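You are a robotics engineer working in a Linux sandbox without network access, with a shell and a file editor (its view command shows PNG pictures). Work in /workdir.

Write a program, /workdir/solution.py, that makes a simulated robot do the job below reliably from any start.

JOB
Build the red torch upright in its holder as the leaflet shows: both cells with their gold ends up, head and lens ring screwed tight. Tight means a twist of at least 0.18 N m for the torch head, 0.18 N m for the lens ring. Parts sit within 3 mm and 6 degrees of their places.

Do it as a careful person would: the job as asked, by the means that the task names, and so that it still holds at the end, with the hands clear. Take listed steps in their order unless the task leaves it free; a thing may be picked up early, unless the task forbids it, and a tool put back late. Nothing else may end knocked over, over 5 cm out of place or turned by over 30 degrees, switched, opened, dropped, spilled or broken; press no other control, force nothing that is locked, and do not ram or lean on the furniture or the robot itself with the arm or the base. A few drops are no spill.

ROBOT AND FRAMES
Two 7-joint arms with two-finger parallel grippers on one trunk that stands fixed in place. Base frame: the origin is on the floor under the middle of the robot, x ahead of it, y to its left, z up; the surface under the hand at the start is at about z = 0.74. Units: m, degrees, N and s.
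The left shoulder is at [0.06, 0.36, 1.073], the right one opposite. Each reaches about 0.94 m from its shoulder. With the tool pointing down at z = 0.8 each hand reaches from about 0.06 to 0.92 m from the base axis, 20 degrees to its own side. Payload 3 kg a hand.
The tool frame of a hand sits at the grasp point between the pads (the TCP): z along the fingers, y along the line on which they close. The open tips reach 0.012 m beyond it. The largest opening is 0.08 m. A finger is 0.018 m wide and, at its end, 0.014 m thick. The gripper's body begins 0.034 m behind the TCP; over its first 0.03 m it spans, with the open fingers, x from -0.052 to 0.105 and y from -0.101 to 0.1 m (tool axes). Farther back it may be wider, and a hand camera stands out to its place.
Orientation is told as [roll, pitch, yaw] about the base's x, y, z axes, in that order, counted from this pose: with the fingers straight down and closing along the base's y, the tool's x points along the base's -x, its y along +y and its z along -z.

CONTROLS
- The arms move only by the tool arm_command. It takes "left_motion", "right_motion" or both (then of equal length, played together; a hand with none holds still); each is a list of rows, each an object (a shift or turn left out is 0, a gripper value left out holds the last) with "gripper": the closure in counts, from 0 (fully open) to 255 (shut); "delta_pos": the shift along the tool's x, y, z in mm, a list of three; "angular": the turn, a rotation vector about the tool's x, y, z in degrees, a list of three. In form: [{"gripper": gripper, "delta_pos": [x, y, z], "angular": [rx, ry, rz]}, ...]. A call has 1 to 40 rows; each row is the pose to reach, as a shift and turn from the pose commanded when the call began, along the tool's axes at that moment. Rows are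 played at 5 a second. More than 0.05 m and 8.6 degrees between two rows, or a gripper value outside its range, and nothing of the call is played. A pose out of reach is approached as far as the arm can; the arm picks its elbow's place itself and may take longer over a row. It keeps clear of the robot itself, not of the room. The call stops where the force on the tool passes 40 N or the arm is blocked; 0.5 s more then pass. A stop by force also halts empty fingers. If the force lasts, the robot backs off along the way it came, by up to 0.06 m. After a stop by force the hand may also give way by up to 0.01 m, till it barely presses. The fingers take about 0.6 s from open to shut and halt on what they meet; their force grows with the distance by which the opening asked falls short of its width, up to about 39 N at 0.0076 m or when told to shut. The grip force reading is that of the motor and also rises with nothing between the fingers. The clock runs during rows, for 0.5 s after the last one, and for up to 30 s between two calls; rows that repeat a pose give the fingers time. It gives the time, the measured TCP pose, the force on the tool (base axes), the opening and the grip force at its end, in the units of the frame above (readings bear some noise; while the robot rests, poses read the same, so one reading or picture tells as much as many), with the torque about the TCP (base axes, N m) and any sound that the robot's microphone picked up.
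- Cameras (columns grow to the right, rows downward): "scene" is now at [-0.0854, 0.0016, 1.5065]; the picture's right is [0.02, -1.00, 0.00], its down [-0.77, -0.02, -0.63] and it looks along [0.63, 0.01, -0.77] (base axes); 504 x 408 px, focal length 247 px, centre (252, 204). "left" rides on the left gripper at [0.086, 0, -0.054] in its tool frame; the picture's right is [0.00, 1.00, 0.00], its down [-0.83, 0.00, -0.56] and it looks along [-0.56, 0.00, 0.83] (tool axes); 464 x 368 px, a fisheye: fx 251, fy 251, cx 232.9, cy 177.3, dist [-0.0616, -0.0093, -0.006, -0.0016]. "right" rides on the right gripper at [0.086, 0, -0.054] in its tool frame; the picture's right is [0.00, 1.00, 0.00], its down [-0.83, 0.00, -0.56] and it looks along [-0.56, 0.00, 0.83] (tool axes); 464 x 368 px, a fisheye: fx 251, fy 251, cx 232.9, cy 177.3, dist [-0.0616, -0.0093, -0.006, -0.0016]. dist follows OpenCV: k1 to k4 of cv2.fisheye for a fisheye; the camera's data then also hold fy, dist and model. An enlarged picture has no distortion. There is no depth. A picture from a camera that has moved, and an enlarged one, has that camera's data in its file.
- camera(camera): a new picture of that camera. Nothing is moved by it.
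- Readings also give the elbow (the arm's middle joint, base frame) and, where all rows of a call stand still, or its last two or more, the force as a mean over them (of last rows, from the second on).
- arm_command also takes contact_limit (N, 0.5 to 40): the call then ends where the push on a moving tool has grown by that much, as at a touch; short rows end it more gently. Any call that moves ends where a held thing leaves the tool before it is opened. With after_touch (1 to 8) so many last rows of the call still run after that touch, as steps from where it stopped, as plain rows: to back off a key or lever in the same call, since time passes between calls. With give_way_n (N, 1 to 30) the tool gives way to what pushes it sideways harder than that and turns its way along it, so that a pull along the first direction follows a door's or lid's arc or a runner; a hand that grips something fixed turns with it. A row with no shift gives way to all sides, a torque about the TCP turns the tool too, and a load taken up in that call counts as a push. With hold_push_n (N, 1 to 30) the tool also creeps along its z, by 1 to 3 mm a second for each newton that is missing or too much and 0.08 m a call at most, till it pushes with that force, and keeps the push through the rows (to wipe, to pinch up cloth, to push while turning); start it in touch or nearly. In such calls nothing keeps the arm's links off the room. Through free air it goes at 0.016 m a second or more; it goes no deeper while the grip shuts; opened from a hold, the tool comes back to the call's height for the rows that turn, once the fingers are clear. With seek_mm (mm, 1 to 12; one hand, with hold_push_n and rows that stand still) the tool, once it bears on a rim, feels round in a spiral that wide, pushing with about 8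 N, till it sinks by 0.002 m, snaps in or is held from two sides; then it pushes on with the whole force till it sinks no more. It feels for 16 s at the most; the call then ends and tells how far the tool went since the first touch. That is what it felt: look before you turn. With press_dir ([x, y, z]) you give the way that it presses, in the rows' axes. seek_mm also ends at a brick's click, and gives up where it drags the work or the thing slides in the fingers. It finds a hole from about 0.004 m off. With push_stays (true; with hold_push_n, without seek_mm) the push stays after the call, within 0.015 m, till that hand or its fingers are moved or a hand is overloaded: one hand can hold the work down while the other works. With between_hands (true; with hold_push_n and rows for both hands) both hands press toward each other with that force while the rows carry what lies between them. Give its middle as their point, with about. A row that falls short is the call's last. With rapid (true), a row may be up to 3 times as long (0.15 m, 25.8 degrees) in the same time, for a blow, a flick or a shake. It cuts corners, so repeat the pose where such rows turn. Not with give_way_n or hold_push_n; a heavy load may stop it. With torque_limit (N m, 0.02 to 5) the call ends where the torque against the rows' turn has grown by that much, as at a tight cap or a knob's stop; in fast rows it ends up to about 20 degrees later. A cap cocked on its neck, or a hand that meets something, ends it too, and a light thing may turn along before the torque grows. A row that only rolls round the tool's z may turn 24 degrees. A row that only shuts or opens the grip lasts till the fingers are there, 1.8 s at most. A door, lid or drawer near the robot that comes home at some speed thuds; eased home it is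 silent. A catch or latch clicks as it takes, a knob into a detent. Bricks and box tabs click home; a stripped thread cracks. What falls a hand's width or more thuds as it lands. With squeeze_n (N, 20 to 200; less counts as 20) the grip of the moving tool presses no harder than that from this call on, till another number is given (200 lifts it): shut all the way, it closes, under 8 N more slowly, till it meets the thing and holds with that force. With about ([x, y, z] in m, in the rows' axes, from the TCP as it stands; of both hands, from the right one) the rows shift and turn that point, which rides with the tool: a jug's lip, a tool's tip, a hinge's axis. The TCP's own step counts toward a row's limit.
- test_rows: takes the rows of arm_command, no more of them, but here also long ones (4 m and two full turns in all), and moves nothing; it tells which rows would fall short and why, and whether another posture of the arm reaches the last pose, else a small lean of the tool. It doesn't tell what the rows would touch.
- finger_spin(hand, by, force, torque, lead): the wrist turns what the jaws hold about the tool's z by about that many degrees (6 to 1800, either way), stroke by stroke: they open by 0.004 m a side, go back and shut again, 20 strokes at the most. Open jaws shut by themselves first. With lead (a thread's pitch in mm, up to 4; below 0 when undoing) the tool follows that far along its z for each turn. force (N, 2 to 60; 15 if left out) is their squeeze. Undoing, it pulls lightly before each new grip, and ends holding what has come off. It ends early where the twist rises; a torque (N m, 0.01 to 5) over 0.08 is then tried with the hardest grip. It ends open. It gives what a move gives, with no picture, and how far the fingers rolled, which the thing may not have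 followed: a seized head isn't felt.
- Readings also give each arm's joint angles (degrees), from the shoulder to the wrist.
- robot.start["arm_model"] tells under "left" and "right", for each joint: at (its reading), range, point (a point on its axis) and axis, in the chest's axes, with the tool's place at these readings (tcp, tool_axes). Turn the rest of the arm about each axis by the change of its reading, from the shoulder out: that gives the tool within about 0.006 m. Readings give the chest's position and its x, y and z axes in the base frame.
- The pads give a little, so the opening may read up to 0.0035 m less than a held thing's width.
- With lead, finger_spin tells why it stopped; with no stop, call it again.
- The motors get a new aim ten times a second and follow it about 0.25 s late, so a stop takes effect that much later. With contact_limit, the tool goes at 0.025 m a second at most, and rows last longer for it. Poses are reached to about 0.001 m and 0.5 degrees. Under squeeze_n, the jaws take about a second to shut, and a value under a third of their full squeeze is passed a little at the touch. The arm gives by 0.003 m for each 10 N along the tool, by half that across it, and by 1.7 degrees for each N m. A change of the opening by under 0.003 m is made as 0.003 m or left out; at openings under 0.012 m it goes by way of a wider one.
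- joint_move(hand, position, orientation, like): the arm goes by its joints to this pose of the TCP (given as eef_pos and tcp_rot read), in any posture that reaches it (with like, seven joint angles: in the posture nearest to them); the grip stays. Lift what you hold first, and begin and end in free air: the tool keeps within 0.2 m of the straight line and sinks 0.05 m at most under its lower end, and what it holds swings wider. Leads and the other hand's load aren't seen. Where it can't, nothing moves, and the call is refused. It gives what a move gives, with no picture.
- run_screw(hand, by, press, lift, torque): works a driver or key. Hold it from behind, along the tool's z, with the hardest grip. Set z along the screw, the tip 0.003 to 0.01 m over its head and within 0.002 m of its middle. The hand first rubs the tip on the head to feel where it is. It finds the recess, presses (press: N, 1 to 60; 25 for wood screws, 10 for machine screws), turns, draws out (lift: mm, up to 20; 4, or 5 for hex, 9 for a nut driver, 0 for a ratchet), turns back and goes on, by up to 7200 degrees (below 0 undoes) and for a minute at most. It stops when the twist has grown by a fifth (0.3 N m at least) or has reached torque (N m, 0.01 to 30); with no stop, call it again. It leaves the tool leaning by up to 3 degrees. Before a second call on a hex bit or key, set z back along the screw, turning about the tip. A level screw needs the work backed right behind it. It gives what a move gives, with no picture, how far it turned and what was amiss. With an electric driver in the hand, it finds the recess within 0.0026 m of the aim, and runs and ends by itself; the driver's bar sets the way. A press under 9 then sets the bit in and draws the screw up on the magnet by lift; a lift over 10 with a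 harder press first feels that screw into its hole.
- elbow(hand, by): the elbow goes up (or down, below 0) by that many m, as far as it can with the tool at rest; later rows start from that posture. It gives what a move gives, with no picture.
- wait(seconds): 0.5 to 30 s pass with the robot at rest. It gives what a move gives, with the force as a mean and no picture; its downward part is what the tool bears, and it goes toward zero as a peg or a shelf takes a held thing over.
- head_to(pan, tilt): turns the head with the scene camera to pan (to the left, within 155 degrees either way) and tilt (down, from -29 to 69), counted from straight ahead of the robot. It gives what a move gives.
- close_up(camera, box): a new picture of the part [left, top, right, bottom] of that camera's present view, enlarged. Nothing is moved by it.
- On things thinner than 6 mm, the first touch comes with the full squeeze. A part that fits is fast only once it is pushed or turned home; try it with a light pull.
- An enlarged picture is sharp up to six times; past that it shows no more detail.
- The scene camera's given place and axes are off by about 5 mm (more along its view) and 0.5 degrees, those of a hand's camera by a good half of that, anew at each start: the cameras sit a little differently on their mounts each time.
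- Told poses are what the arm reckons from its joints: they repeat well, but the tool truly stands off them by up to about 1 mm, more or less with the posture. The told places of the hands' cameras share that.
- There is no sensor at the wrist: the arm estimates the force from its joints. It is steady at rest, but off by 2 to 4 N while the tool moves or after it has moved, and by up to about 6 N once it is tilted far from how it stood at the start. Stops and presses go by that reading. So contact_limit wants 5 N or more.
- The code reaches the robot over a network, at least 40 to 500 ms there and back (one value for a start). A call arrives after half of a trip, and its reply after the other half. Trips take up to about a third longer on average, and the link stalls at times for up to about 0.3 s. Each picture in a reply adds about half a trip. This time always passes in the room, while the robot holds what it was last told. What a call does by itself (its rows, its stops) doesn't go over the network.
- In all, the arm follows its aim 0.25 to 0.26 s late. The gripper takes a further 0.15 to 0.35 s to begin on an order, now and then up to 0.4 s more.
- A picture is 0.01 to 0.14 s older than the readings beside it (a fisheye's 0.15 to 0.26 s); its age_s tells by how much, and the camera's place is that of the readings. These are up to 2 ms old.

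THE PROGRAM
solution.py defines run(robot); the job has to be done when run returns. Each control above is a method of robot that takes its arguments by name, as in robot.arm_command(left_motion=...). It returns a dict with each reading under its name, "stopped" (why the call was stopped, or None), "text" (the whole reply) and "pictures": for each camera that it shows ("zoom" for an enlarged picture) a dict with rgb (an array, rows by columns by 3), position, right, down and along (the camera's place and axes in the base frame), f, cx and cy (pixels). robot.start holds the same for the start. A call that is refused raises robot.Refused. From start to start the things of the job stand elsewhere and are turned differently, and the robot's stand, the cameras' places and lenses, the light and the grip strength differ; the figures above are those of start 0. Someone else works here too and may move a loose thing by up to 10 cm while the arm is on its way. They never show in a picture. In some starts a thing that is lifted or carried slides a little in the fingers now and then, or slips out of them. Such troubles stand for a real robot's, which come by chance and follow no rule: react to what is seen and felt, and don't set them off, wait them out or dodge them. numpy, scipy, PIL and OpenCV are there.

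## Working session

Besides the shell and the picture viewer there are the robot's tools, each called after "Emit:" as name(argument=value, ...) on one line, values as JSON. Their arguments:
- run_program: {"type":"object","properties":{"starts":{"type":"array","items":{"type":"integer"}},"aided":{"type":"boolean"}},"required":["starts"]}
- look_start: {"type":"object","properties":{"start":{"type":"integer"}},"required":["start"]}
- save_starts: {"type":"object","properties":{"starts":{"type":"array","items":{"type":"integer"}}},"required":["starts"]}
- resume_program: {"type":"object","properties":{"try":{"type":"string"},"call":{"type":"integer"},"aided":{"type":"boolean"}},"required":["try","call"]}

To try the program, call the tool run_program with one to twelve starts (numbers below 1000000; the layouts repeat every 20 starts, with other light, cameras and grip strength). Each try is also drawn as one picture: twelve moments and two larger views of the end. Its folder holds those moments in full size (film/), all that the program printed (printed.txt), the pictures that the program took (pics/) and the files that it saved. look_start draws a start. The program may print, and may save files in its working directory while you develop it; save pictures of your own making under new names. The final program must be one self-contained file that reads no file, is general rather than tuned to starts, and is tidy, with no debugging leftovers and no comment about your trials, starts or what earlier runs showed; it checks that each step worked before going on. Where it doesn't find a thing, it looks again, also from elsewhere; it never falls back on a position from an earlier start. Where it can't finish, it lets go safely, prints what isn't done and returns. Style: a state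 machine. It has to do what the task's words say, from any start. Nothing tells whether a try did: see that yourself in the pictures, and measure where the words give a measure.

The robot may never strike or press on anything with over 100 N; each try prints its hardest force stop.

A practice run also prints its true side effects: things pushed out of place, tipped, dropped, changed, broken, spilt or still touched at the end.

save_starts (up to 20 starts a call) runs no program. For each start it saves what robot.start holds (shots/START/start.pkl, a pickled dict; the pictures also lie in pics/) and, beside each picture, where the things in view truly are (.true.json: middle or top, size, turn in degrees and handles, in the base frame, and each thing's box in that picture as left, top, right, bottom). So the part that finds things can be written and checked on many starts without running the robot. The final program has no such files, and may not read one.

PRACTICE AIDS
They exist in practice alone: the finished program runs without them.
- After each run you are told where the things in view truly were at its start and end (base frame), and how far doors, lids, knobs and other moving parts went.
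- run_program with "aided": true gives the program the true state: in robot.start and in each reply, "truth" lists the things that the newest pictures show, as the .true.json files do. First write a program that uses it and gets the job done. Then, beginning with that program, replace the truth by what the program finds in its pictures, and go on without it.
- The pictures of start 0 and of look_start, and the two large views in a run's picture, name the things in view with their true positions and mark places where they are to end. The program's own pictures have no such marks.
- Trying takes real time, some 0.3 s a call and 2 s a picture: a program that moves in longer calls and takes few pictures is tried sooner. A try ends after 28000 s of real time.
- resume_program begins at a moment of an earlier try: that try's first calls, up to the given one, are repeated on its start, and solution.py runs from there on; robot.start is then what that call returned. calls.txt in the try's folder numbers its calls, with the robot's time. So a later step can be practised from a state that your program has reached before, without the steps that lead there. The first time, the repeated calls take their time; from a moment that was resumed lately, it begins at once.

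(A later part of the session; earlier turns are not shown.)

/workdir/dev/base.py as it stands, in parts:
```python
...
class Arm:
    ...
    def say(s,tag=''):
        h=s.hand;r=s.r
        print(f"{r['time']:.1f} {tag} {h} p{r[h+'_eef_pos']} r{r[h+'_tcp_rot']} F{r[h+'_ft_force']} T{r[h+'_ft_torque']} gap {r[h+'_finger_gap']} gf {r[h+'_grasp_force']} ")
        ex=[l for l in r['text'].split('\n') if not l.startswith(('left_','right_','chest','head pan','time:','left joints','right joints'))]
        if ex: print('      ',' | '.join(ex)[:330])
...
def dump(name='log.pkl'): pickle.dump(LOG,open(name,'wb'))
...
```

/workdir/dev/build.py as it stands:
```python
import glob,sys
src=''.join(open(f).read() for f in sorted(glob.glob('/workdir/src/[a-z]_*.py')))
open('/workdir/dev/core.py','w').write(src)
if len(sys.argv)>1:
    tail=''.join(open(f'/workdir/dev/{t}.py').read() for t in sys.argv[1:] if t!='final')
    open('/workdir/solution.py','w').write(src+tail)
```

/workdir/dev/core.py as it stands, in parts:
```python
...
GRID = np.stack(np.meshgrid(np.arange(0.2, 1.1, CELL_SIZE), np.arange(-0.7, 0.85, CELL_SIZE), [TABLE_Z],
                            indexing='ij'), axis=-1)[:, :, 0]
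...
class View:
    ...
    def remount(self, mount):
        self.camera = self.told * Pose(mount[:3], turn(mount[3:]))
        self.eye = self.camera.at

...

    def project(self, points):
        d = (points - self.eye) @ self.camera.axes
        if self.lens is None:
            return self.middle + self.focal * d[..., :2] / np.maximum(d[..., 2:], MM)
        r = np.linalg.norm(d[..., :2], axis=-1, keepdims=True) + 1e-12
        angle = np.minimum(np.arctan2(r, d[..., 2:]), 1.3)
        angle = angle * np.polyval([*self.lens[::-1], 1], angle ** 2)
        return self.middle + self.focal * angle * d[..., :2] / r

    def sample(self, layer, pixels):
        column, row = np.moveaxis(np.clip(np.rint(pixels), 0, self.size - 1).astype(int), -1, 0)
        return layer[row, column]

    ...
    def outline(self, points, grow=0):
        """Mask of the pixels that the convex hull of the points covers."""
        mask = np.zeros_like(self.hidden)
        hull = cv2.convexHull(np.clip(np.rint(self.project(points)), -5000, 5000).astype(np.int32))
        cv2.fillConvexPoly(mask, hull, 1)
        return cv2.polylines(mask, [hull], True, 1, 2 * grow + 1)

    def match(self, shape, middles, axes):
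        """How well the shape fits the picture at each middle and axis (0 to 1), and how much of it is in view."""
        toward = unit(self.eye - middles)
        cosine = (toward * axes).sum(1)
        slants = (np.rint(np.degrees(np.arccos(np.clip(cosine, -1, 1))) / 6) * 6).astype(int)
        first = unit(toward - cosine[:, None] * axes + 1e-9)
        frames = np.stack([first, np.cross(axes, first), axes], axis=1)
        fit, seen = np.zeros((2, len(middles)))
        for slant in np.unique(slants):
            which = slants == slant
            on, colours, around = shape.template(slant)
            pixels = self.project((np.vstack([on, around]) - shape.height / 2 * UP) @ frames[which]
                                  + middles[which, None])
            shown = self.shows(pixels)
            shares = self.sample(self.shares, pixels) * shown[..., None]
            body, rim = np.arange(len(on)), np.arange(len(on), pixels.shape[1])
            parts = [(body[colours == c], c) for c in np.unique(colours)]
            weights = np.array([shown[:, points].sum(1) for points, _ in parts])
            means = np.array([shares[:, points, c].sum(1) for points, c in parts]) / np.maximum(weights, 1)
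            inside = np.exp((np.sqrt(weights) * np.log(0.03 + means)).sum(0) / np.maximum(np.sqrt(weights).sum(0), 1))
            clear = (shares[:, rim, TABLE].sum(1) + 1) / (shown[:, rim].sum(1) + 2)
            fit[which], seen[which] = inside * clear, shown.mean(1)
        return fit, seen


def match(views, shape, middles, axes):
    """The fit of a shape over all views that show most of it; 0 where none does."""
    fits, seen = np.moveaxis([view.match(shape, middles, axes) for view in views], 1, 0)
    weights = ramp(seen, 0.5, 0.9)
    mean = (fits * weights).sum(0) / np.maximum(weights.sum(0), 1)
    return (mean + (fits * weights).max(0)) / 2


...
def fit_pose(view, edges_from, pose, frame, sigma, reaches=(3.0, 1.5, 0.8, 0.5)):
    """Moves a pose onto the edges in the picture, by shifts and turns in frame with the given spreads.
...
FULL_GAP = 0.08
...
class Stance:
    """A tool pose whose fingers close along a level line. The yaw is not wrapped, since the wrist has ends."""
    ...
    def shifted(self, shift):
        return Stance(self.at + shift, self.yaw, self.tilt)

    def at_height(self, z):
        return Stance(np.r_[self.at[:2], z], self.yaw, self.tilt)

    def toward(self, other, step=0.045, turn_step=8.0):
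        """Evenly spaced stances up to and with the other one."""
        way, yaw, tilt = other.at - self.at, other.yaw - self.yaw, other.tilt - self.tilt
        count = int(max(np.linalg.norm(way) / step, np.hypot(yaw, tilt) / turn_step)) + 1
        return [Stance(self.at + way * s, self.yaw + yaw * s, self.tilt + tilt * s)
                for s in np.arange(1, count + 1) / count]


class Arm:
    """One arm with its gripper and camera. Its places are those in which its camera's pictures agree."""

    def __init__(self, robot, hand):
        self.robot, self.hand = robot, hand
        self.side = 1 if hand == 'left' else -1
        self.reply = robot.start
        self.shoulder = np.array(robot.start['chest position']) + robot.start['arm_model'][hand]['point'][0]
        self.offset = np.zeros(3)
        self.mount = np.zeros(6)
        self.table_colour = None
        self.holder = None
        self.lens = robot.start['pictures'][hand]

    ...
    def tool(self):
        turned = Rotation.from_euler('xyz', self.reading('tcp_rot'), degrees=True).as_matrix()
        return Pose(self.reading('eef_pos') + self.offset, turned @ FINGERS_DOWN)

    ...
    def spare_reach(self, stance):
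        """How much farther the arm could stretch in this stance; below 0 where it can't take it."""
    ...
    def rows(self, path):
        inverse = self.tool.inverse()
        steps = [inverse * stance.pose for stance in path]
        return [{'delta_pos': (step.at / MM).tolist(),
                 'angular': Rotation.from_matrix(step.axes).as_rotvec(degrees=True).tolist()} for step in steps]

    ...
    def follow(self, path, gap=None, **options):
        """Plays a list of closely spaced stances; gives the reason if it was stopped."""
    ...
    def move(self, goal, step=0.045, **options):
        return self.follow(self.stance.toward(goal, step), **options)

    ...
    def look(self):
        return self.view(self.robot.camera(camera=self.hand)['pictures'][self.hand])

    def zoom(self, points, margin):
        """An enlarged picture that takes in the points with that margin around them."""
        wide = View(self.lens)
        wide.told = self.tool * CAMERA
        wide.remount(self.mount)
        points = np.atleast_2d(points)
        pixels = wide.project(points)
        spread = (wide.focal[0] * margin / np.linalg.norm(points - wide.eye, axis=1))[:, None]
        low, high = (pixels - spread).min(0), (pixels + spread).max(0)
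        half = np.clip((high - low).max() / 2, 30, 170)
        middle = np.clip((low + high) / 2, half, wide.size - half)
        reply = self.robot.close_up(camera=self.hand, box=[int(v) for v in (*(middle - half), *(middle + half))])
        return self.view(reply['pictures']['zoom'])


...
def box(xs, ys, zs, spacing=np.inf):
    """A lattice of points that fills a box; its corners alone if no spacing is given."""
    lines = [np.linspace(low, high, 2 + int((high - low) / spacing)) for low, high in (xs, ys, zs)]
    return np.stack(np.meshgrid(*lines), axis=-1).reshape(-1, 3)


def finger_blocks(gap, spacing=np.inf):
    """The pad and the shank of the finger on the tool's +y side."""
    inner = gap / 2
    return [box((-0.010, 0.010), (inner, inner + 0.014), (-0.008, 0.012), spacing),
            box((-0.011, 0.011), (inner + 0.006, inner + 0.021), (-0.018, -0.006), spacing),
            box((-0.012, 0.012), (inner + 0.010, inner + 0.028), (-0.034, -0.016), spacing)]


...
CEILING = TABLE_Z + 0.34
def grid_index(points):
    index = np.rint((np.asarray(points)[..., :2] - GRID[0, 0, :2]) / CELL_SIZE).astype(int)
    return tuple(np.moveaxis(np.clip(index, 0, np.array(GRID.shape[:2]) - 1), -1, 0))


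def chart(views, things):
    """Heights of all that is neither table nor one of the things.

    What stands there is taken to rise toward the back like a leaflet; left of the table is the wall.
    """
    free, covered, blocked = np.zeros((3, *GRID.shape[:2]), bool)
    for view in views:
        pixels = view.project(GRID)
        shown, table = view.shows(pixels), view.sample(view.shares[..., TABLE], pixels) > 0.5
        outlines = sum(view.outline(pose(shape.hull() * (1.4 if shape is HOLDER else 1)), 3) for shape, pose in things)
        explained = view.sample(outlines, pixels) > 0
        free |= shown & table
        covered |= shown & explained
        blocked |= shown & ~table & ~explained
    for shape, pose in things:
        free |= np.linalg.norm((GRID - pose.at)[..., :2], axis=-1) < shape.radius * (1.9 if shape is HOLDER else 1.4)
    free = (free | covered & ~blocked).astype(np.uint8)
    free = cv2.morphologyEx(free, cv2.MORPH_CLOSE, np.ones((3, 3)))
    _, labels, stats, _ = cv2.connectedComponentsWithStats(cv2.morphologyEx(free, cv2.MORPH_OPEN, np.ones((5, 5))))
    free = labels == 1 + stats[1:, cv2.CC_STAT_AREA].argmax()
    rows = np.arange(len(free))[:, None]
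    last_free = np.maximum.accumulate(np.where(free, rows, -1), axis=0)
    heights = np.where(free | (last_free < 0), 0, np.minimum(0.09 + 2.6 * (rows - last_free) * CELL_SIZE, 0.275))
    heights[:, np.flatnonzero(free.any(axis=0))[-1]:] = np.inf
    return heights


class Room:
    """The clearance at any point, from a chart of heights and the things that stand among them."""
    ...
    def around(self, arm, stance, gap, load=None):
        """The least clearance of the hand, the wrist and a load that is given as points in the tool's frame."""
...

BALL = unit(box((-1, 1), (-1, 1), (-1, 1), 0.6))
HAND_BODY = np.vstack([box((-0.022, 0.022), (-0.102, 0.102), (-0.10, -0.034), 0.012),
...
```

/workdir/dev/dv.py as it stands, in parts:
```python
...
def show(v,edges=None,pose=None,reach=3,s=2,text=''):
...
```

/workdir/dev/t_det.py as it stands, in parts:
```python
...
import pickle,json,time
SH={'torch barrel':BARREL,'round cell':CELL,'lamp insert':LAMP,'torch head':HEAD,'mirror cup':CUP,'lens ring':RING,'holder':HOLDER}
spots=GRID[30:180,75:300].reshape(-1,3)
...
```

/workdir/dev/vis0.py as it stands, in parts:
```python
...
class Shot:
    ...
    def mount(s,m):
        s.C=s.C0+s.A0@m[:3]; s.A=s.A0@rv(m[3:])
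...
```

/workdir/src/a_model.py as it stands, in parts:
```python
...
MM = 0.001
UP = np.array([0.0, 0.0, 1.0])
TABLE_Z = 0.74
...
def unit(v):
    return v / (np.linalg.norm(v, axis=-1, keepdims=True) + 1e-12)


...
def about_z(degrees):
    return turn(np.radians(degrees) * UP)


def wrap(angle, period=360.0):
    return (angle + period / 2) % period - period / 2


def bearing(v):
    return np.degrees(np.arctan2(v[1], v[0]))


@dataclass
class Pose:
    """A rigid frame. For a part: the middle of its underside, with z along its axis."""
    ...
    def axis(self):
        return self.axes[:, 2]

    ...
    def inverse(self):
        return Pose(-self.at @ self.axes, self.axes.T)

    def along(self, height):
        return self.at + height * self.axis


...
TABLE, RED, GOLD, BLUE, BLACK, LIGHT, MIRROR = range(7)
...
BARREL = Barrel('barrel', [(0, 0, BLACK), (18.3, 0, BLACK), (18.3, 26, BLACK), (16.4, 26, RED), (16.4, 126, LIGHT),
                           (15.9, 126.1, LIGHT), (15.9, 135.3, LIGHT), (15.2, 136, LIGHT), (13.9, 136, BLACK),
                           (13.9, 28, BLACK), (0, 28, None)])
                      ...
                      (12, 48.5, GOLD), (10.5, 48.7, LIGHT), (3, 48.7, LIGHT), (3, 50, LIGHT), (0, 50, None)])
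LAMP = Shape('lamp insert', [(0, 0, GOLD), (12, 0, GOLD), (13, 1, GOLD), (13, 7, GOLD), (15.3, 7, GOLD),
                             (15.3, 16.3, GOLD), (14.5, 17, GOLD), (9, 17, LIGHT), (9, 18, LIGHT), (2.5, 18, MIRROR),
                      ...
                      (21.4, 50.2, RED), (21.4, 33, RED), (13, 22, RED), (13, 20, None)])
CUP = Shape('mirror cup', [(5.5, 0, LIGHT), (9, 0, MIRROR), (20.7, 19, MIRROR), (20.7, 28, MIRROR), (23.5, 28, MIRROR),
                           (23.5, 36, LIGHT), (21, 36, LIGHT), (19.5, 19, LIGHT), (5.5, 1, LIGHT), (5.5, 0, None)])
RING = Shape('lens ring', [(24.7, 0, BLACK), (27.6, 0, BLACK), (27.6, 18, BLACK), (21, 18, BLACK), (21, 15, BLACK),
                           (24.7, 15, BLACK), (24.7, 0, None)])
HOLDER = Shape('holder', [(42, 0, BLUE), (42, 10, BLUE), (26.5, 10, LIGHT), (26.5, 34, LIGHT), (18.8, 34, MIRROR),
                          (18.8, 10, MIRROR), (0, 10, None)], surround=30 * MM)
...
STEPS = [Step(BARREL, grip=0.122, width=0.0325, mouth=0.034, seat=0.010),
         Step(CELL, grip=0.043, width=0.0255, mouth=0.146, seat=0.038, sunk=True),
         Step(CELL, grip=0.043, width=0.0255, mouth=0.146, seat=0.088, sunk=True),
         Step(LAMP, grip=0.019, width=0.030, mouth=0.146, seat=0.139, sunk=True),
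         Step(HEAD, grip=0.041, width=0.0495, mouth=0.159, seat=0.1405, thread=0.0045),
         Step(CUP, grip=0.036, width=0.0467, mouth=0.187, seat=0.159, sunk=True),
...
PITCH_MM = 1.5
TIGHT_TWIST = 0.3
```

View /workdir/view/a.png

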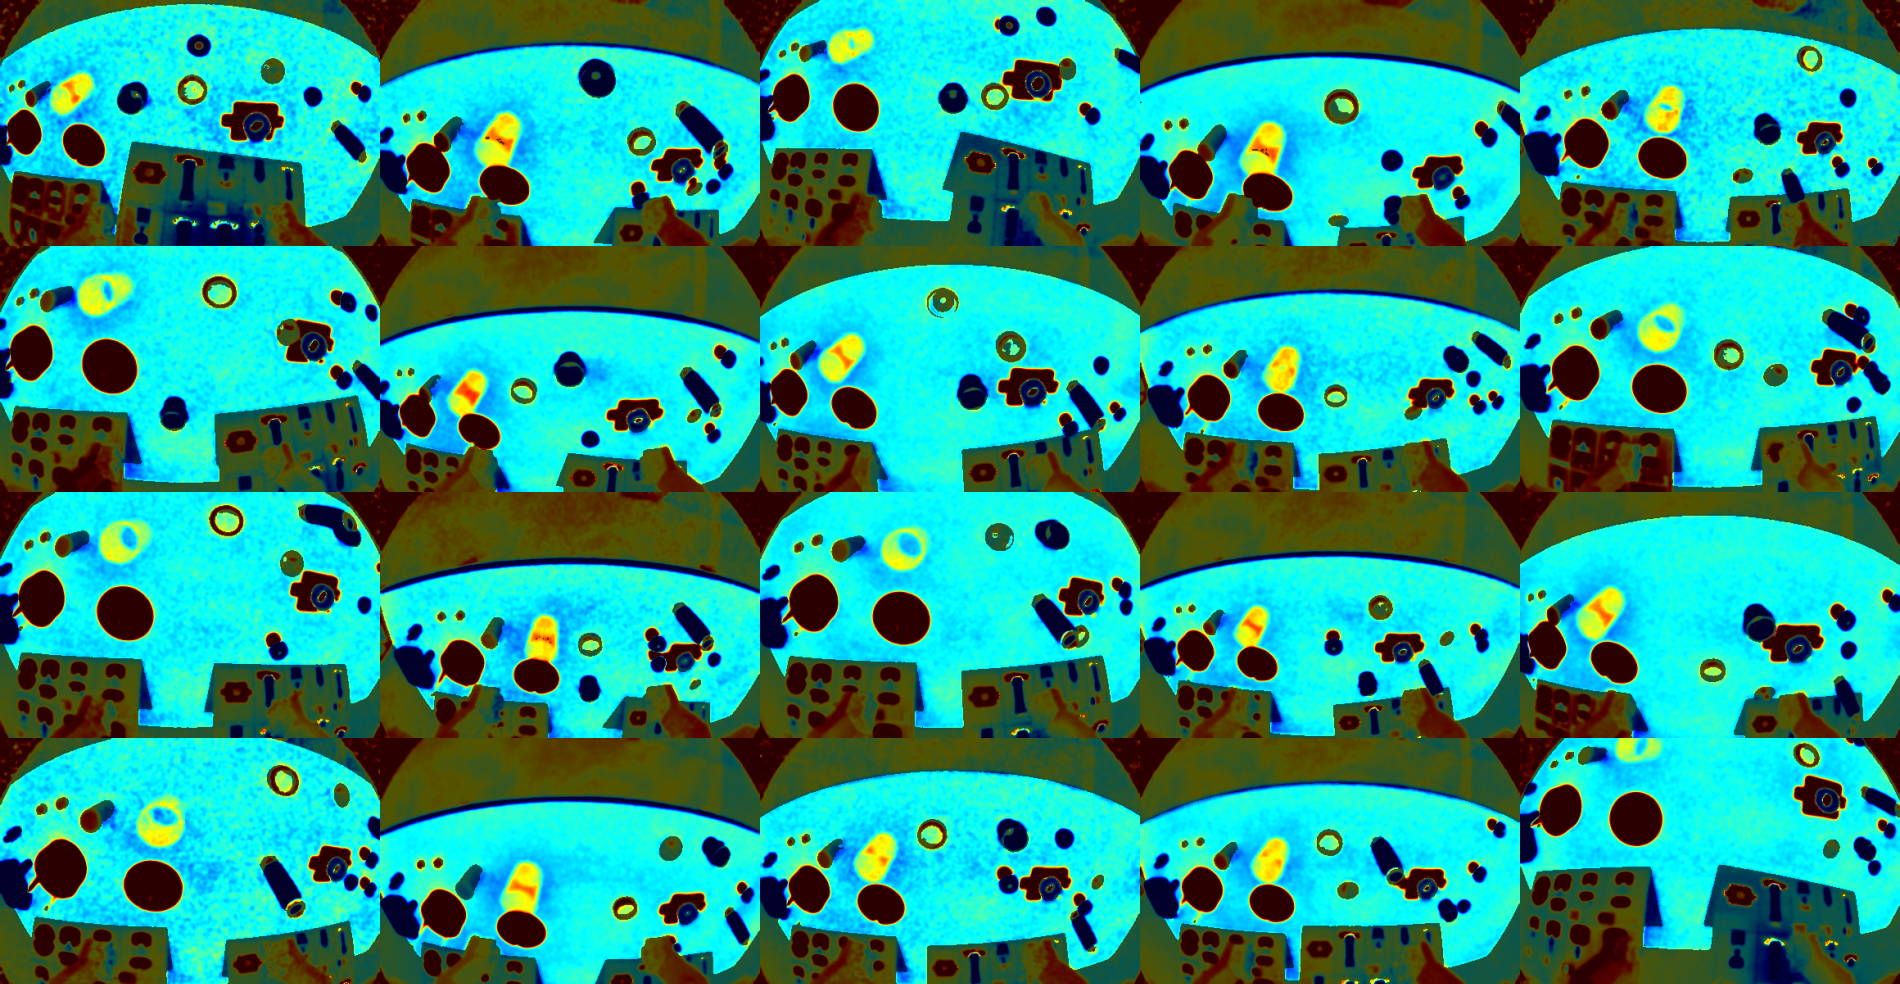

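```bash
cd /workdir && python3 - <<'E'
s=open('src/b_vision.py').read()
s=s.replace('''    def project(self, points):''','''    def bare_table(self):
        """Mask of the open table. Clear plastic shows only by a faint blue cast."""
        table = (self.shares[..., TABLE] > 0.5).astype(np.float32)
        cast = np.log(cv2.GaussianBlur(self.image, (0, 0), 1.5) + 0.08) @ np.float32([-0.4, -0.6, 1])
        usual = cv2.GaussianBlur(cast * table, (0, 0), 30) / (cv2.GaussianBlur(table, (0, 0), 30) + 1e-6)
        _, labels, stats, _ = cv2.connectedComponentsWithStats(((table > 0) & (cast - usual < 0.018)).astype(np.uint8))
        return (labels > 0) & (stats[labels, cv2.CC_STAT_AREA] > 1500)

    def project(self, points):''')
s=s.replace('''    def match(self, shape, middles, axes):
        """How well the shape fits the picture at each middle and axis (0 to 1), and how much of it is in view."""''','''    def match(self, shape, middles, axes, on_table=True):
        """How well the shape fits the picture at each middle and axis (0 to 1), and how much of it is in view."""''')
s=s.replace("fit[which], seen[which] = inside * clear, shown.mean(1)","fit[which], seen[which] = inside * (clear if on_table else 1), shown.mean(1)")
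open('src/b_vision.py','w').write(s)
s=open('src/d_room.py').read()
s=s.replace("view.sample(view.shares[..., TABLE], pixels) > 0.5","view.sample(view.bare_table(), pixels)")
open('src/d_room.py','w').write(s)
s=open('src/a_model.py').read()
s=s.replace('''@dataclass
class Step:''','''@dataclass(eq=False)
class Thing:
    shape: Shape
    pose: Pose

    @property
    def middle(self):
        return self.pose.along(self.shape.height / 2)

    @property
    def hull(self):
        return self.pose(self.shape.hull())

    def overlaps(self, other):
        def core(thing):
            half = max(thing.shape.height / 2 - thing.shape.radius, 0)
            return (thing.middle + np.linspace(-half, half, 7)[:, None] * thing.pose.axis)[:, :2]

        apart = np.linalg.norm(core(self)[:, None] - core(other), axis=-1).min()
        return apart < 0.7 * (self.shape.radius + other.shape.radius)


@dataclass
class Step:''')
open('src/a_model.py','w').write(s)
s=open('src/d_room.py').read()
s=s.replace("outlines = sum(view.outline(pose(shape.hull() * (1.4 if shape is HOLDER else 1)), 3) for shape, pose in things)","outlines = sum(view.outline(thing.hull, 3) for thing in things)")
s=s.replace('''    for shape, pose in things:
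        free |= np.linalg.norm((GRID - pose.at)[..., :2], axis=-1) < shape.radius * (1.9 if shape is HOLDER else 1.4)
''','''    for thing in things:
        spread = 0.085 if thing.shape is HOLDER else thing.shape.radius + 8 * MM
        free |= np.linalg.norm((GRID - thing.middle)[..., :2], axis=-1) < spread
''')
s=s.replace('''        for shape, pose in things:
            points = pose(shape.hull() if shape is not HOLDER else shape.hull()[32:])
            cells''','''        blocks = [thing.hull for thing in things if thing.shape is not HOLDER]
        for holder in (thing for thing in things if thing.shape is HOLDER):
            blocks += [holder.hull[holder.hull[:, 2] > TABLE_Z + 0.02], holder.pose(HOLDER_PLATE)]
        for points in blocks:
            cells''')
s=s.replace("BALL = unit(","HOLDER_PLATE = box((-0.05, 0.04), (-0.068, 0.068), (0, 0.010))\nBALL = unit(")
open('src/d_room.py','w').write(s)
E
cat > src/e_job.py <<'E'


# ---------------------------------------------------------------------------------------------
# The job
# ---------------------------------------------------------------------------------------------

WORK_AREA = GRID[25:190, 50:310].reshape(-1, 3)
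TRIES_PER_STEP = 10
SQUEEZE = 30
TOUCH = 7
LOST = 'left the tool'


class State(Enum):
    SURVEY = auto()
    CALIBRATE = auto()
    SEARCH = auto()
    PLAN = auto()
    APPROACH = auto()
    GRASP = auto()
    CARRY = auto()
    INSERT = auto()
    SCREW = auto()
    CHECK = auto()
    FINISH = auto()
    GIVE_UP = auto()
    END = auto()


def patch(around, reach, spacing):
    """Spots on the table round a point."""
    steps = np.arange(-round(reach / spacing), round(reach / spacing) + 1) * spacing
    return np.array([[around[0] + x, around[1] + y, TABLE_Z] for x in steps for y in steps])


def fit_on_table(view, shape, pose):
    """Fits a part that stands on the table; gives its pose and the share of its edges that were found."""
    sigma = np.array([5 * MM, 5 * MM, 0.01 * MM, 1e-4, 1e-4, 0.2 if shape is BARREL else 1e-4])
    starts = [pose * Pose(np.zeros(3), about_z(a)) for a in (range(0, 60, 12) if shape is BARREL else [0])]
    return max((fit_pose(view, shape.edges, start, start, sigma) for start in starts), key=lambda fit: fit[1])


def fit_in_hand(view, shape, held):
    """Fits a part between the pads, where it can slide in their plane; gives its pose in the tool's frame."""
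    sigma = np.array([4 * MM, 0.7 * MM, 4 * MM, 0.005, 0.1, 0.01])
    pose, share = fit_pose(view, shape.edges, view.tool * held, view.tool, sigma)
    return view.tool.inverse() * pose, share


class Job:
    """The state machine. Each state is the method of its name and gives the next state."""

    def __init__(self, robot):
        self.robot = robot
        self.arms = [Arm(robot, 'left'), Arm(robot, 'right')]
        self.arm = self.arms[0]
        self.views = []             # wide views from the survey
        self.holder = None
        self.chart = None
        self.loose = []             # the parts that are known to be on the table
        self.index = 0              # the step in hand
        self.tries = 0
        self.lean = np.zeros(3)     # the top of the torch, off the holder's axis
        self.part = None
        self.goal = None            # where the hand is to take the part
        self.held = None            # the part in the tool's frame
        self.first_fit = None       # the same as the camera saw it right after the grasp
        self.trouble = ''

    def run(self):
        state = State.SURVEY
        while state is not State.END:
            try:
                state = getattr(self, state.name.lower())()
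            except self.robot.Refused as refusal:
                self.trouble = f'the robot refused a call: {refusal}'
                state = State.END if state is State.GIVE_UP else State.GIVE_UP

    # -- What is known ------------------------------------------------------------------------

    @property
    def step(self):
        return STEPS[self.index]

    @property
    def opening(self):
        return self.step.width + 0.013

    def torch_axis(self, arm, height):
        """The point of the torch's axis at a height above the table, in that arm's reckoning."""
        return arm.holder.along(height) + self.lean

    def built(self):
        holder = self.arm.holder or self.holder
        return [Thing(HOLDER, holder)] + [Thing(step.shape, Pose(holder.along(step.home) + self.lean))
                                          for step in STEPS[:self.index]]

    def room(self, without=None):
        return Room(self.chart, self.built() + [thing for thing in self.loose if thing is not without])

    def missing(self, present):
        """The shapes that are still to be built in and are not among the things present."""
        shapes = [step.shape for step in STEPS[self.index:]]
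        for thing in present:
            shapes.remove(thing.shape)
        return shapes

    def take_stock(self, views, spots):
        """Brings the list of loose parts up to date from wide views; gives those that the views show."""
        seen, unseen = [], []
        for thing in self.loose:
            rest = (thing.middle[2] - TABLE_Z, thing.pose.axis)
            found = search(views, thing.shape, patch(thing.middle, 6 * MM, 2 * MM), [rest])
            (seen if found and found[0][0] > 0.33 else unseen).append(thing)
        finds = [(fit, Thing(shape, pose)) for shape in set(self.missing(seen))
                 for fit, pose in search(views, shape, spots, [(shape.height / 2, UP)])]
        for fit, thing in sorted(finds, key=lambda find: -find[0]):
            if self.chart is not None and self.chart[grid_index(thing.middle)] > 0:
                continue
            old = [other for other in unseen if other.shape is thing.shape]
            others = self.built()[:1] + seen + [other for other in unseen if other not in old]
            if fit > (0.5 if old else 0.4) and thing.shape in self.missing(seen) \
                    and not any(thing.overlaps(other) for other in others):
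                if thing.shape not in self.missing(seen + unseen):
                    unseen.remove(min(old, key=lambda other: np.linalg.norm(other.middle - thing.middle)))
                seen.append(thing)
        self.loose = seen + unseen
        return seen

    # -- Moving about -------------------------------------------------------------------------

    def travel(self, goal, gap=None, load=None):
        """Takes the working hand up, across and down to the goal, as low as leaves it well clear."""
        arm, room = self.arm, self.room()
        start = arm.stance
        width = max(arm.gap, gap or 0)

        def clearance(z):
            return min(room.around(arm, stance, width, load)
                       for stance in start.at_height(z).toward(goal.at_height(z), 0.02, 6))

        lowest = max(start.at[2], goal.at[2])
        heights = np.arange(lowest, max(lowest, CEILING) + 0.01, 0.015)
        z = next((z for z in heights if clearance(z) > 0.015), heights[-1])
        corners = [start, start.at_height(z), goal.at_height(z), goal]
        steps = (0.045, 0.045, 0.045) if load is None else (0.02, 0.035, 0.03)
        path = []
        for here, there, step in zip(corners, corners[1:], steps):
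            path += here.toward(there, step) + [there] * (here is start and z > start.at[2])
        return arm.follow(path, gap)

    def use(self, arm):
        """Makes this the working arm, with the other one out of its way."""
        for other in self.arms:
            if other is not arm:
                self.park(other)
        self.arm = arm

    def park(self, arm):
        rest = Stance(np.array([0.42, 0.37 * arm.side, 1.10]))
        if np.linalg.norm(arm.stance.at - rest.at) > 0.03:
            self.arm = arm
            self.travel(rest)

    def within_reach(self, arm, stance):
        """The stance, drawn toward the shoulder as far as needed."""
        for _ in range(30):
            if arm.spare_reach(stance) < 0.01:
                stance = stance.shifted(0.01 * unit((arm.shoulder - stance.at) * [1, 1, 0]))
        return stance

    def placing(self, arm, held, height, yaw):
        """The stance that holds the part upright on the torch's axis with its underside at that height."""
        stance = Stance(np.zeros(3), yaw, np.degrees(np.arctan2(held.axis[0], -held.axis[2])))
        return stance.shifted(self.torch_axis(arm, height) - stance.pose(held.at))

    def keyed_yaw(self, arm, held, yaw):
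        """The yaw nearest to the given one at which the held part fits the holder."""
        if self.step.shape is not BARREL:
            return yaw
        flat = (self.placing(arm, held, 0, yaw).pose * held).axes[:, 0]
        return yaw + wrap(bearing(arm.holder.axes[:, 0]) - bearing(flat), 60)

    def best_placing(self, arm, held, room, from_yaw):
        """The cost and yaw of the best way to bring the held part to the torch; None if there is none."""
        step, options = self.step, []
        ahead = bearing(arm.holder.at - arm.shoulder)
        for yaw in {round(self.keyed_yaw(arm, held, ahead + arm.side * a), 3) for a in range(-180, 91, 15)}:
            low, high = (self.placing(arm, held, h, yaw) for h in (max(step.seat, step.mouth - 0.03), step.mouth + 0.02))
            spare = min(arm.spare_reach(low), arm.spare_reach(high))
            clearance = room.around(arm, low, self.opening) if spare > 0 else 0
            if clearance > 4 * MM:
                options.append((risk(clearance, spare) + abs(yaw - from_yaw) / 600 + abs(yaw - ahead) / 900, yaw))
        return min(options, default=None)

    # -- States -------------------------------------------------------------------------------

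    def survey(self):
        """Looks over the table with both hands and finds the holder."""
        self.views = [(arm, arm.view(self.robot.start['pictures'][arm.hand])) for arm in self.arms]
        for x, y, tilt in ((0.64, 0.20, 12), (0.50, 0.24, 0), (0.70, 0.26, 5)):
            paths = []
            for arm in self.arms:
                start = arm.stance
                raised = start.at_height(max(start.at[2], 1.06))
                paths.append(start.toward(raised)
                             + raised.toward(Stance(np.array([x, y * arm.side, 1.10]), -90 * arm.side, tilt)))
            count = max(map(len, paths))
            reply = self.robot.arm_command(**{f'{arm.hand}_motion': arm.rows((path + path[-1:] * count)[:count])
                                              for arm, path in zip(self.arms, paths)})
            for arm in self.arms:
                arm.reply = reply
                self.views.append((arm, arm.look()))
            views = [view for _, view in self.views]
            found = search(views, HOLDER, WORK_AREA, [(HOLDER.height / 2, UP)])
            if found and found[0][0] > 0.45:
                self.holder = found[0][1]
                self.take_stock(views, WORK_AREA)
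                if not self.missing(self.loose):
                    break
        if self.holder is None:
            self.trouble = 'the holder was not found'
            return State.GIVE_UP
        self.chart = chart(views, self.built() + self.loose)
        return State.CALIBRATE

    def calibrate(self):
        """Learns from views of the empty holder how each camera sits, and where the holder is for its arm."""
        barrels = [thing for thing in self.loose if thing.shape is BARREL] or self.built()
        for arm in sorted(self.arms, key=lambda arm: -np.linalg.norm(arm.shoulder - barrels[0].middle)):
            self.use(arm)
            room, views = self.room(), []
            ahead = bearing(self.holder.at - arm.shoulder)
            for z, yaw in ((1.04, -80), (0.94, -80), (0.94, 0), (0.94, 70), (1.0, 35), (0.96, -40), (0.96, -130)):
                stance = self.within_reach(arm, Stance(self.holder.along(z - TABLE_Z), ahead + arm.side * yaw))
                while room.around(arm, stance, FULL_GAP) < 0.02 and stance.at[2] < CEILING:
                    stance = stance.shifted(0.01 * UP)
                self.travel(stance)
                views.append(arm.zoom(self.holder.along(0.02), 0.065))
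                result = calibrate(views, self.holder) if len(views) > 3 else None
                if result and result[2] < 0.8:
                    arm.mount, arm.holder = result[:2]
                    break
            else:
                self.trouble = f'the {arm.hand} camera could not be matched to the holder'
                return State.GIVE_UP
        for arm, view in self.views:
            view.remount(arm.mount)
        views = [view for _, view in self.views]
        self.holder, self.chart, self.loose = self.arm.holder, None, []
        self.take_stock(views, WORK_AREA)
        self.chart = chart(views, self.built() + self.loose)
        return State.PLAN

    def search(self):
        """Looks for the part of this step again, from one place after another."""
        self.loose = [thing for thing in self.loose if thing is not self.part]
        last = self.part.middle if self.part else self.holder.at
        self.part = None
        places = [last, self.holder.at] + [np.array([x, y, 0]) for y in (0.25, -0.25) for x in (0.5, 0.72)]
        for place in places:
            arm = self.arm if self.arm.side * place[1] > -0.12 else next(a for a in self.arms if a is not self.arm)
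            self.use(arm)
            yaw = arm.stance.yaw
            self.travel(self.within_reach(arm, Stance(np.r_[place[:2], 1.05], yaw, 10)), FULL_GAP)
            self.take_stock([arm.look()], WORK_AREA)
            if self.step.shape not in self.missing(self.loose):
                return State.PLAN
        self.trouble = f'the {self.step.shape.name} was not found'
        return State.GIVE_UP

    def plan(self):
        """Chooses the part, the arm and the grasp that leave the most room at both ends of the way."""
        step, options = self.step, []
        self.tries += 1
        if self.tries > TRIES_PER_STEP:
            self.trouble = f'the {step.shape.name} could not be put in'
            return State.GIVE_UP
        parts = [thing for thing in self.loose if thing.shape is step.shape]
        if not parts:
            return State.SEARCH
        for part in parts:
            room = self.room(without=part)
            beside_torch = Room(self.chart, [thing for thing in self.loose if thing is not part])
            for arm in self.arms:
                ahead = bearing(part.middle - arm.shoulder)
                for tilt in (0, -10, 10, -20, 20, -30, 30):
                    stances = [Stance(part.pose.along(step.grip), ahead + arm.side * a, tilt)
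                               for a in range(-180, 91, 10)]
                    held = stances[0].pose.inverse() * part.pose
                    placing = self.best_placing(arm, held, beside_torch, bearing(arm.holder.at - arm.shoulder))
                    for stance in stances if placing else ():
                        spare = min(arm.spare_reach(stance), arm.spare_reach(self.hover(part, stance)))
                        clearance = room.around(arm, stance, self.opening) if spare > 0 else 0
                        if clearance > 0:
                            cost = risk(clearance, spare) + placing[0] + abs(stance.yaw - placing[1]) / 600 \
                                + (0.1 + abs(tilt) / 60) * (tilt != 0) * (2 if step.thread else 1) \
                                + 0.15 * (arm is not self.arm) + 0.3 * np.linalg.norm(part.middle - arm.shoulder)
                            options.append((cost, arm, part, stance))
        if not options:
            self.trouble = f'there is no room to take the {step.shape.name}'
            return State.GIVE_UP
        _, arm, self.part, self.goal = min(options, key=lambda option: option[0])
        self.use(arm)
        return State.APPROACH

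    def hover(self, part, stance):
        return stance.at_height(max(part.hull[:, 2].max() + 0.04, TABLE_Z + 0.08))

    def approach(self):
        """Goes above the part and measures where it is now."""
        arm, part = self.arm, self.part
        self.travel(self.hover(part, self.goal), self.opening)
        before = set(self.loose)
        nearby = WORK_AREA[np.linalg.norm(WORK_AREA - part.middle, axis=1) < 0.17]
        self.take_stock([arm.look()], nearby)
        if set(self.loose) != before:
            return State.PLAN
        view = arm.zoom(part.hull, 0.012)
        found = search([view], part.shape, patch(part.middle, 12 * MM, 1.5 * MM), [(part.shape.height / 2, UP)])
        if not found:
            return State.SEARCH
        pose, share = fit_on_table(view, part.shape, found[0][1])
        if share < 0.4:
            return State.SEARCH
        part.pose = pose
        self.goal = Stance(pose.along(self.step.grip), self.goal.yaw, self.goal.tilt)
        if self.room(without=part).around(arm, self.goal, self.opening) <= 0:
            return State.PLAN
        return State.GRASP

    def grasp(self):
        """Goes down round the part, takes it and measures how it sits between the fingers."""
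        arm, part = self.arm, self.part
        above = self.hover(part, self.goal)
        lined_up = above.shifted(-0.012 * UP)
        if not arm.follow(arm.stance.toward(lined_up, 0.005) + lined_up.toward(self.goal, 0.005), contact_limit=TOUCH):
            arm.grip(0, squeeze_n=SQUEEZE)
            if self.holds():
                view = arm.zoom(part.hull, 0.008)
                centred = view.tool.inverse() * part.pose
                centred.at[1] = 0
                sigma = np.array([2 * MM, 2 * MM, 0.01 * MM, 1e-4, 1e-4, 0.01])
                start = view.tool * centred
                pose, share = fit_pose(view, part.shape.edges, start, start, sigma)
                self.held = view.tool.inverse() * pose if share > 0.3 else centred
                self.first_fit = fit_in_hand(view, part.shape, self.held)
                self.loose.remove(part)
                return State.CARRY
            arm.grip(self.opening)
        arm.move(arm.stance.at_height(above.at[2]), 0.02)
        return State.SEARCH

    def holds(self):
        return abs(self.arm.gap - self.step.width) < 3.5 * MM and LOST not in (self.arm.reply['stopped'] or '')

    def lost(self):
        self.part = Thing(self.step.shape, Pose(self.arm.tool.at))
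        return State.SEARCH

    def carry(self):
        """Brings the part above the torch."""
        arm = self.arm
        placing = self.best_placing(arm, self.held, Room(self.chart, self.loose), arm.stance.yaw)
        if placing is None:
            self.trouble = f'the {self.step.shape.name} can not be brought to the holder'
            return State.GIVE_UP
        self.travel(self.placing(arm, self.held, self.step.mouth + 0.02, placing[1]),
                    load=self.held(self.step.shape.hull()))
        return State.INSERT if self.holds() else self.lost()

    def follow_slide(self):
        """Looks at the held part and allows for any slide since the grasp."""
        arm, shape = self.arm, self.step.shape
        view = arm.zoom((arm.tool * self.held)(shape.hull()), 0.008)
        before, usual = self.first_fit
        now, share = fit_in_hand(view, shape, before)
        if share > 0.6 * usual:
            self.held = now * before.inverse() * self.held
            self.first_fit = now, usual

    def insert(self):
        """Lowers the part into its place until it is felt or found to be there."""
        arm, step = self.arm, self.step
        for attempt in range(4):
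            self.follow_slide()
            yaw = self.keyed_yaw(arm, self.held, arm.stance.yaw)
            depth = step.seat
            if step.sunk:
                tips = self.placing(arm, self.held, 0, yaw).pose(finger_blocks(0)[0])[:, 2].min() - TABLE_Z
                depth = max(depth, step.mouth + 1.5 * MM - tips)
            entry = self.placing(arm, self.held, step.mouth + 6 * MM, yaw)
            end = self.placing(arm, self.held, depth - (0 if depth > step.seat else 3 * MM), yaw)
            arm.follow(arm.stance.toward(entry, 0.005) + entry.toward(end, 0.004), contact_limit=TOUCH)
            if not self.holds():
                return self.lost()
            if (arm.tool * self.held).at[2] - TABLE_Z < depth + 2 * MM:
                if step.thread:
                    return State.SCREW
                arm.grip(self.opening)
                return State.CHECK
            arm.move(self.placing(arm, self.held, step.mouth + 0.015, yaw), 0.01)
        self.trouble = f'the {step.shape.name} does not go in'
        return State.GIVE_UP

    def screw(self):
        """Turns the seated part until it is tight."""
        arm, step = self.arm, self.step
        grip = step.seat + step.grip
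        off_axis = np.linalg.norm((arm.tool.at - self.torch_axis(arm, 0))[:2])
        if abs(arm.stance.tilt) > 1.5 or off_axis > 1.2 * MM:
            arm.grip(self.opening)
            arm.move(arm.stance.shifted(0.04 * UP), 0.02)
            options = [Stance(self.torch_axis(a, grip), bearing(a.holder.at - a.shoulder)) for a in self.arms]
            stance, arm = max(zip(options, self.arms),
                              key=lambda o: min(o[1].spare_reach(o[0]), 0.02) + 0.005 * (o[1] is self.arm))
            self.use(arm)
            self.travel(stance.shifted(0.04 * UP), self.opening)
            arm.zoom(stance.at, 0.04)
            arm.move(stance, 0.005, contact_limit=TOUCH)
        for _ in range(3):
            arm.reply = self.robot.finger_spin(hand=arm.hand, by=1300, torque=TIGHT_TWIST, lead=PITCH_MM)
            if 'rose to the torque' in arm.reply['text']:
                break
        return State.CHECK

    def check(self):
        """Lifts the hand off and looks whether the part sits where it should."""
        arm, step = self.arm, self.step
        top = max(step.mouth, step.home + step.shape.height)
        arm.move(arm.stance.at_height(TABLE_Z + top + 0.045), 0.02)
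        expected = Pose(self.torch_axis(arm, step.home), arm.holder.axes)
        arm.zoom(self.torch_axis(arm, top - 0.005), 0.04)
        self.index, self.tries, self.part = self.index + 1, 0, None
        return State.PLAN if self.index < len(STEPS) else State.FINISH

    def finish(self):
        self.park(self.arm)
        print('The torch is built.')
        return State.END

    def give_up(self):
        print(f'Not done: {self.trouble}. Left to do: ' + ', '.join(step.shape.name for step in STEPS[self.index:]))
        return State.END


def risk(clearance, spare_reach):
    """A cost that grows steeply as the room round the hand or the reach of the arm runs out."""
    return 3 * np.exp(-clearance / (6 * MM)) + 0.6 * np.exp(-spare_reach / (15 * MM))


def run(robot):
    Job(robot).run()
E
cat > dev/x_log.py <<'E'


import pickle,sys,traceback
np.set_printoptions(precision=4,suppress=True,linewidth=200)
LOG=[];CTX={'state':'','job':None,'truth':None}
TRUE={'barrel':'torch barrel','cell':'round cell','lamp insert':'lamp insert','head':'torch head','mirror cup':'mirror cup','lens ring':'lens ring'}
def _say(*a): print(*a,flush=True)
class Spy:
    def __init__(s,r): s.r=r; s.start=r.start; s.Refused=r.Refused; s.t=r.start.get('time',0); s.n=0
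    def __getattr__(s,name):
        f=getattr(s.r,name)
        def g(**kw):
            r=f(**kw); s.n+=1; s.t=r.get('time',s.t); CTX['truth']=r.get('truth')
            ex=[l for l in r['text'].split('\n') if not l.startswith(('left_','right_','chest','head pan','time:','left joints','right joints','stops so far'))]
            if name not in('camera','close_up','test_rows') and ex:
                t=' | '.join(ex).replace('the force on the tool changed by as much as was asked','TOUCH')
                h=CTX['job'].arm.hand
                _say(f"   [{s.n} {s.t:.0f}s {name}] {t[:260]} p{r[h+'_eef_pos']} F{r[h+'_ft_force']}")
            return r
        return g
def _hook():
    oldview=Arm.view
    def view(self,picture):
        v=oldview(self,picture); j=CTX['job']
        LOG.append(dict(hand=self.hand,pic=picture,reply={k:x for k,x in self.reply.items() if k not in('pictures','arm_model','truth','text')},
            truth=CTX['truth'],state=CTX['state'],index=j.index,mount=self.mount,colour=self.table_colour,n=j.robot.n,
            holder=self.holder and (self.holder.at,self.holder.axes),held=j.held and (j.held.at,j.held.axes),lean=j.lean,
            part=j.part and (j.part.pose.at,j.part.pose.axes)))
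        return v
    Arm.view=view
    for st in State:
        if st is State.END: continue
        def mk(st,old):
            def f(self):
                CTX['state']=st.name; nxt=old(self); a=self.arm; x=''
                if st is State.CALIBRATE: x=' '.join(f'{b.hand[0]} {b.mount[:3]*1e3} {b.holder and b.holder.at}' for b in self.arms)+f' missing {[s.name for s in self.missing(self.loose)]}'
                if st is State.PLAN and nxt is State.APPROACH: x=f'{self.step.shape.name} {a.hand} at {self.goal.at} yaw {self.goal.yaw:.0f} tilt {self.goal.tilt:.0f} clear {self.room(self.part).around(a,self.goal,self.opening)*1e3:.0f} spare {a.spare_reach(self.goal)*1e3:.0f}'
                if st in(State.GRASP,State.INSERT) and self.held is not None: x=f'gap {a.gap} held {self.held.at*1e3} ax {np.degrees(self.held.axis[:2]).round(1)} z {((a.tool*self.held).at[2]-TABLE_Z)*1e3:.1f} share {self.first_fit[1]:.2f}'
                if st is State.CHECK: x=CTX.pop('note','')
                if x or nxt in(State.SEARCH,State.GIVE_UP,State.PLAN): _say(f'{self.robot.n} {self.robot.t:.0f}s {st.name}->{nxt.name} {x}')
                if st is State.CHECK:
                    pickle.dump(LOG,open('log.pkl','wb'))
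                return nxt
            return f
        setattr(Job,st.name.lower(),mk(st,getattr(Job,st.name.lower())))
_hook()
def run(robot):
    j=Job(Spy(robot)); CTX['job']=j
    try: j.run()
    finally:
        pickle.dump(LOG,open('log.pkl','wb')); _say(('.'*99+'\n')*0,end='') if 0 else None
E
python3 dev/build.py x_log && python3 -c "
import ast;ast.parse(open('/workdir/solution.py').read())"; python3 -m pyflakes dev/core.py 2>&1 | head
```

```text
python3.13: No module named pyflakes
```

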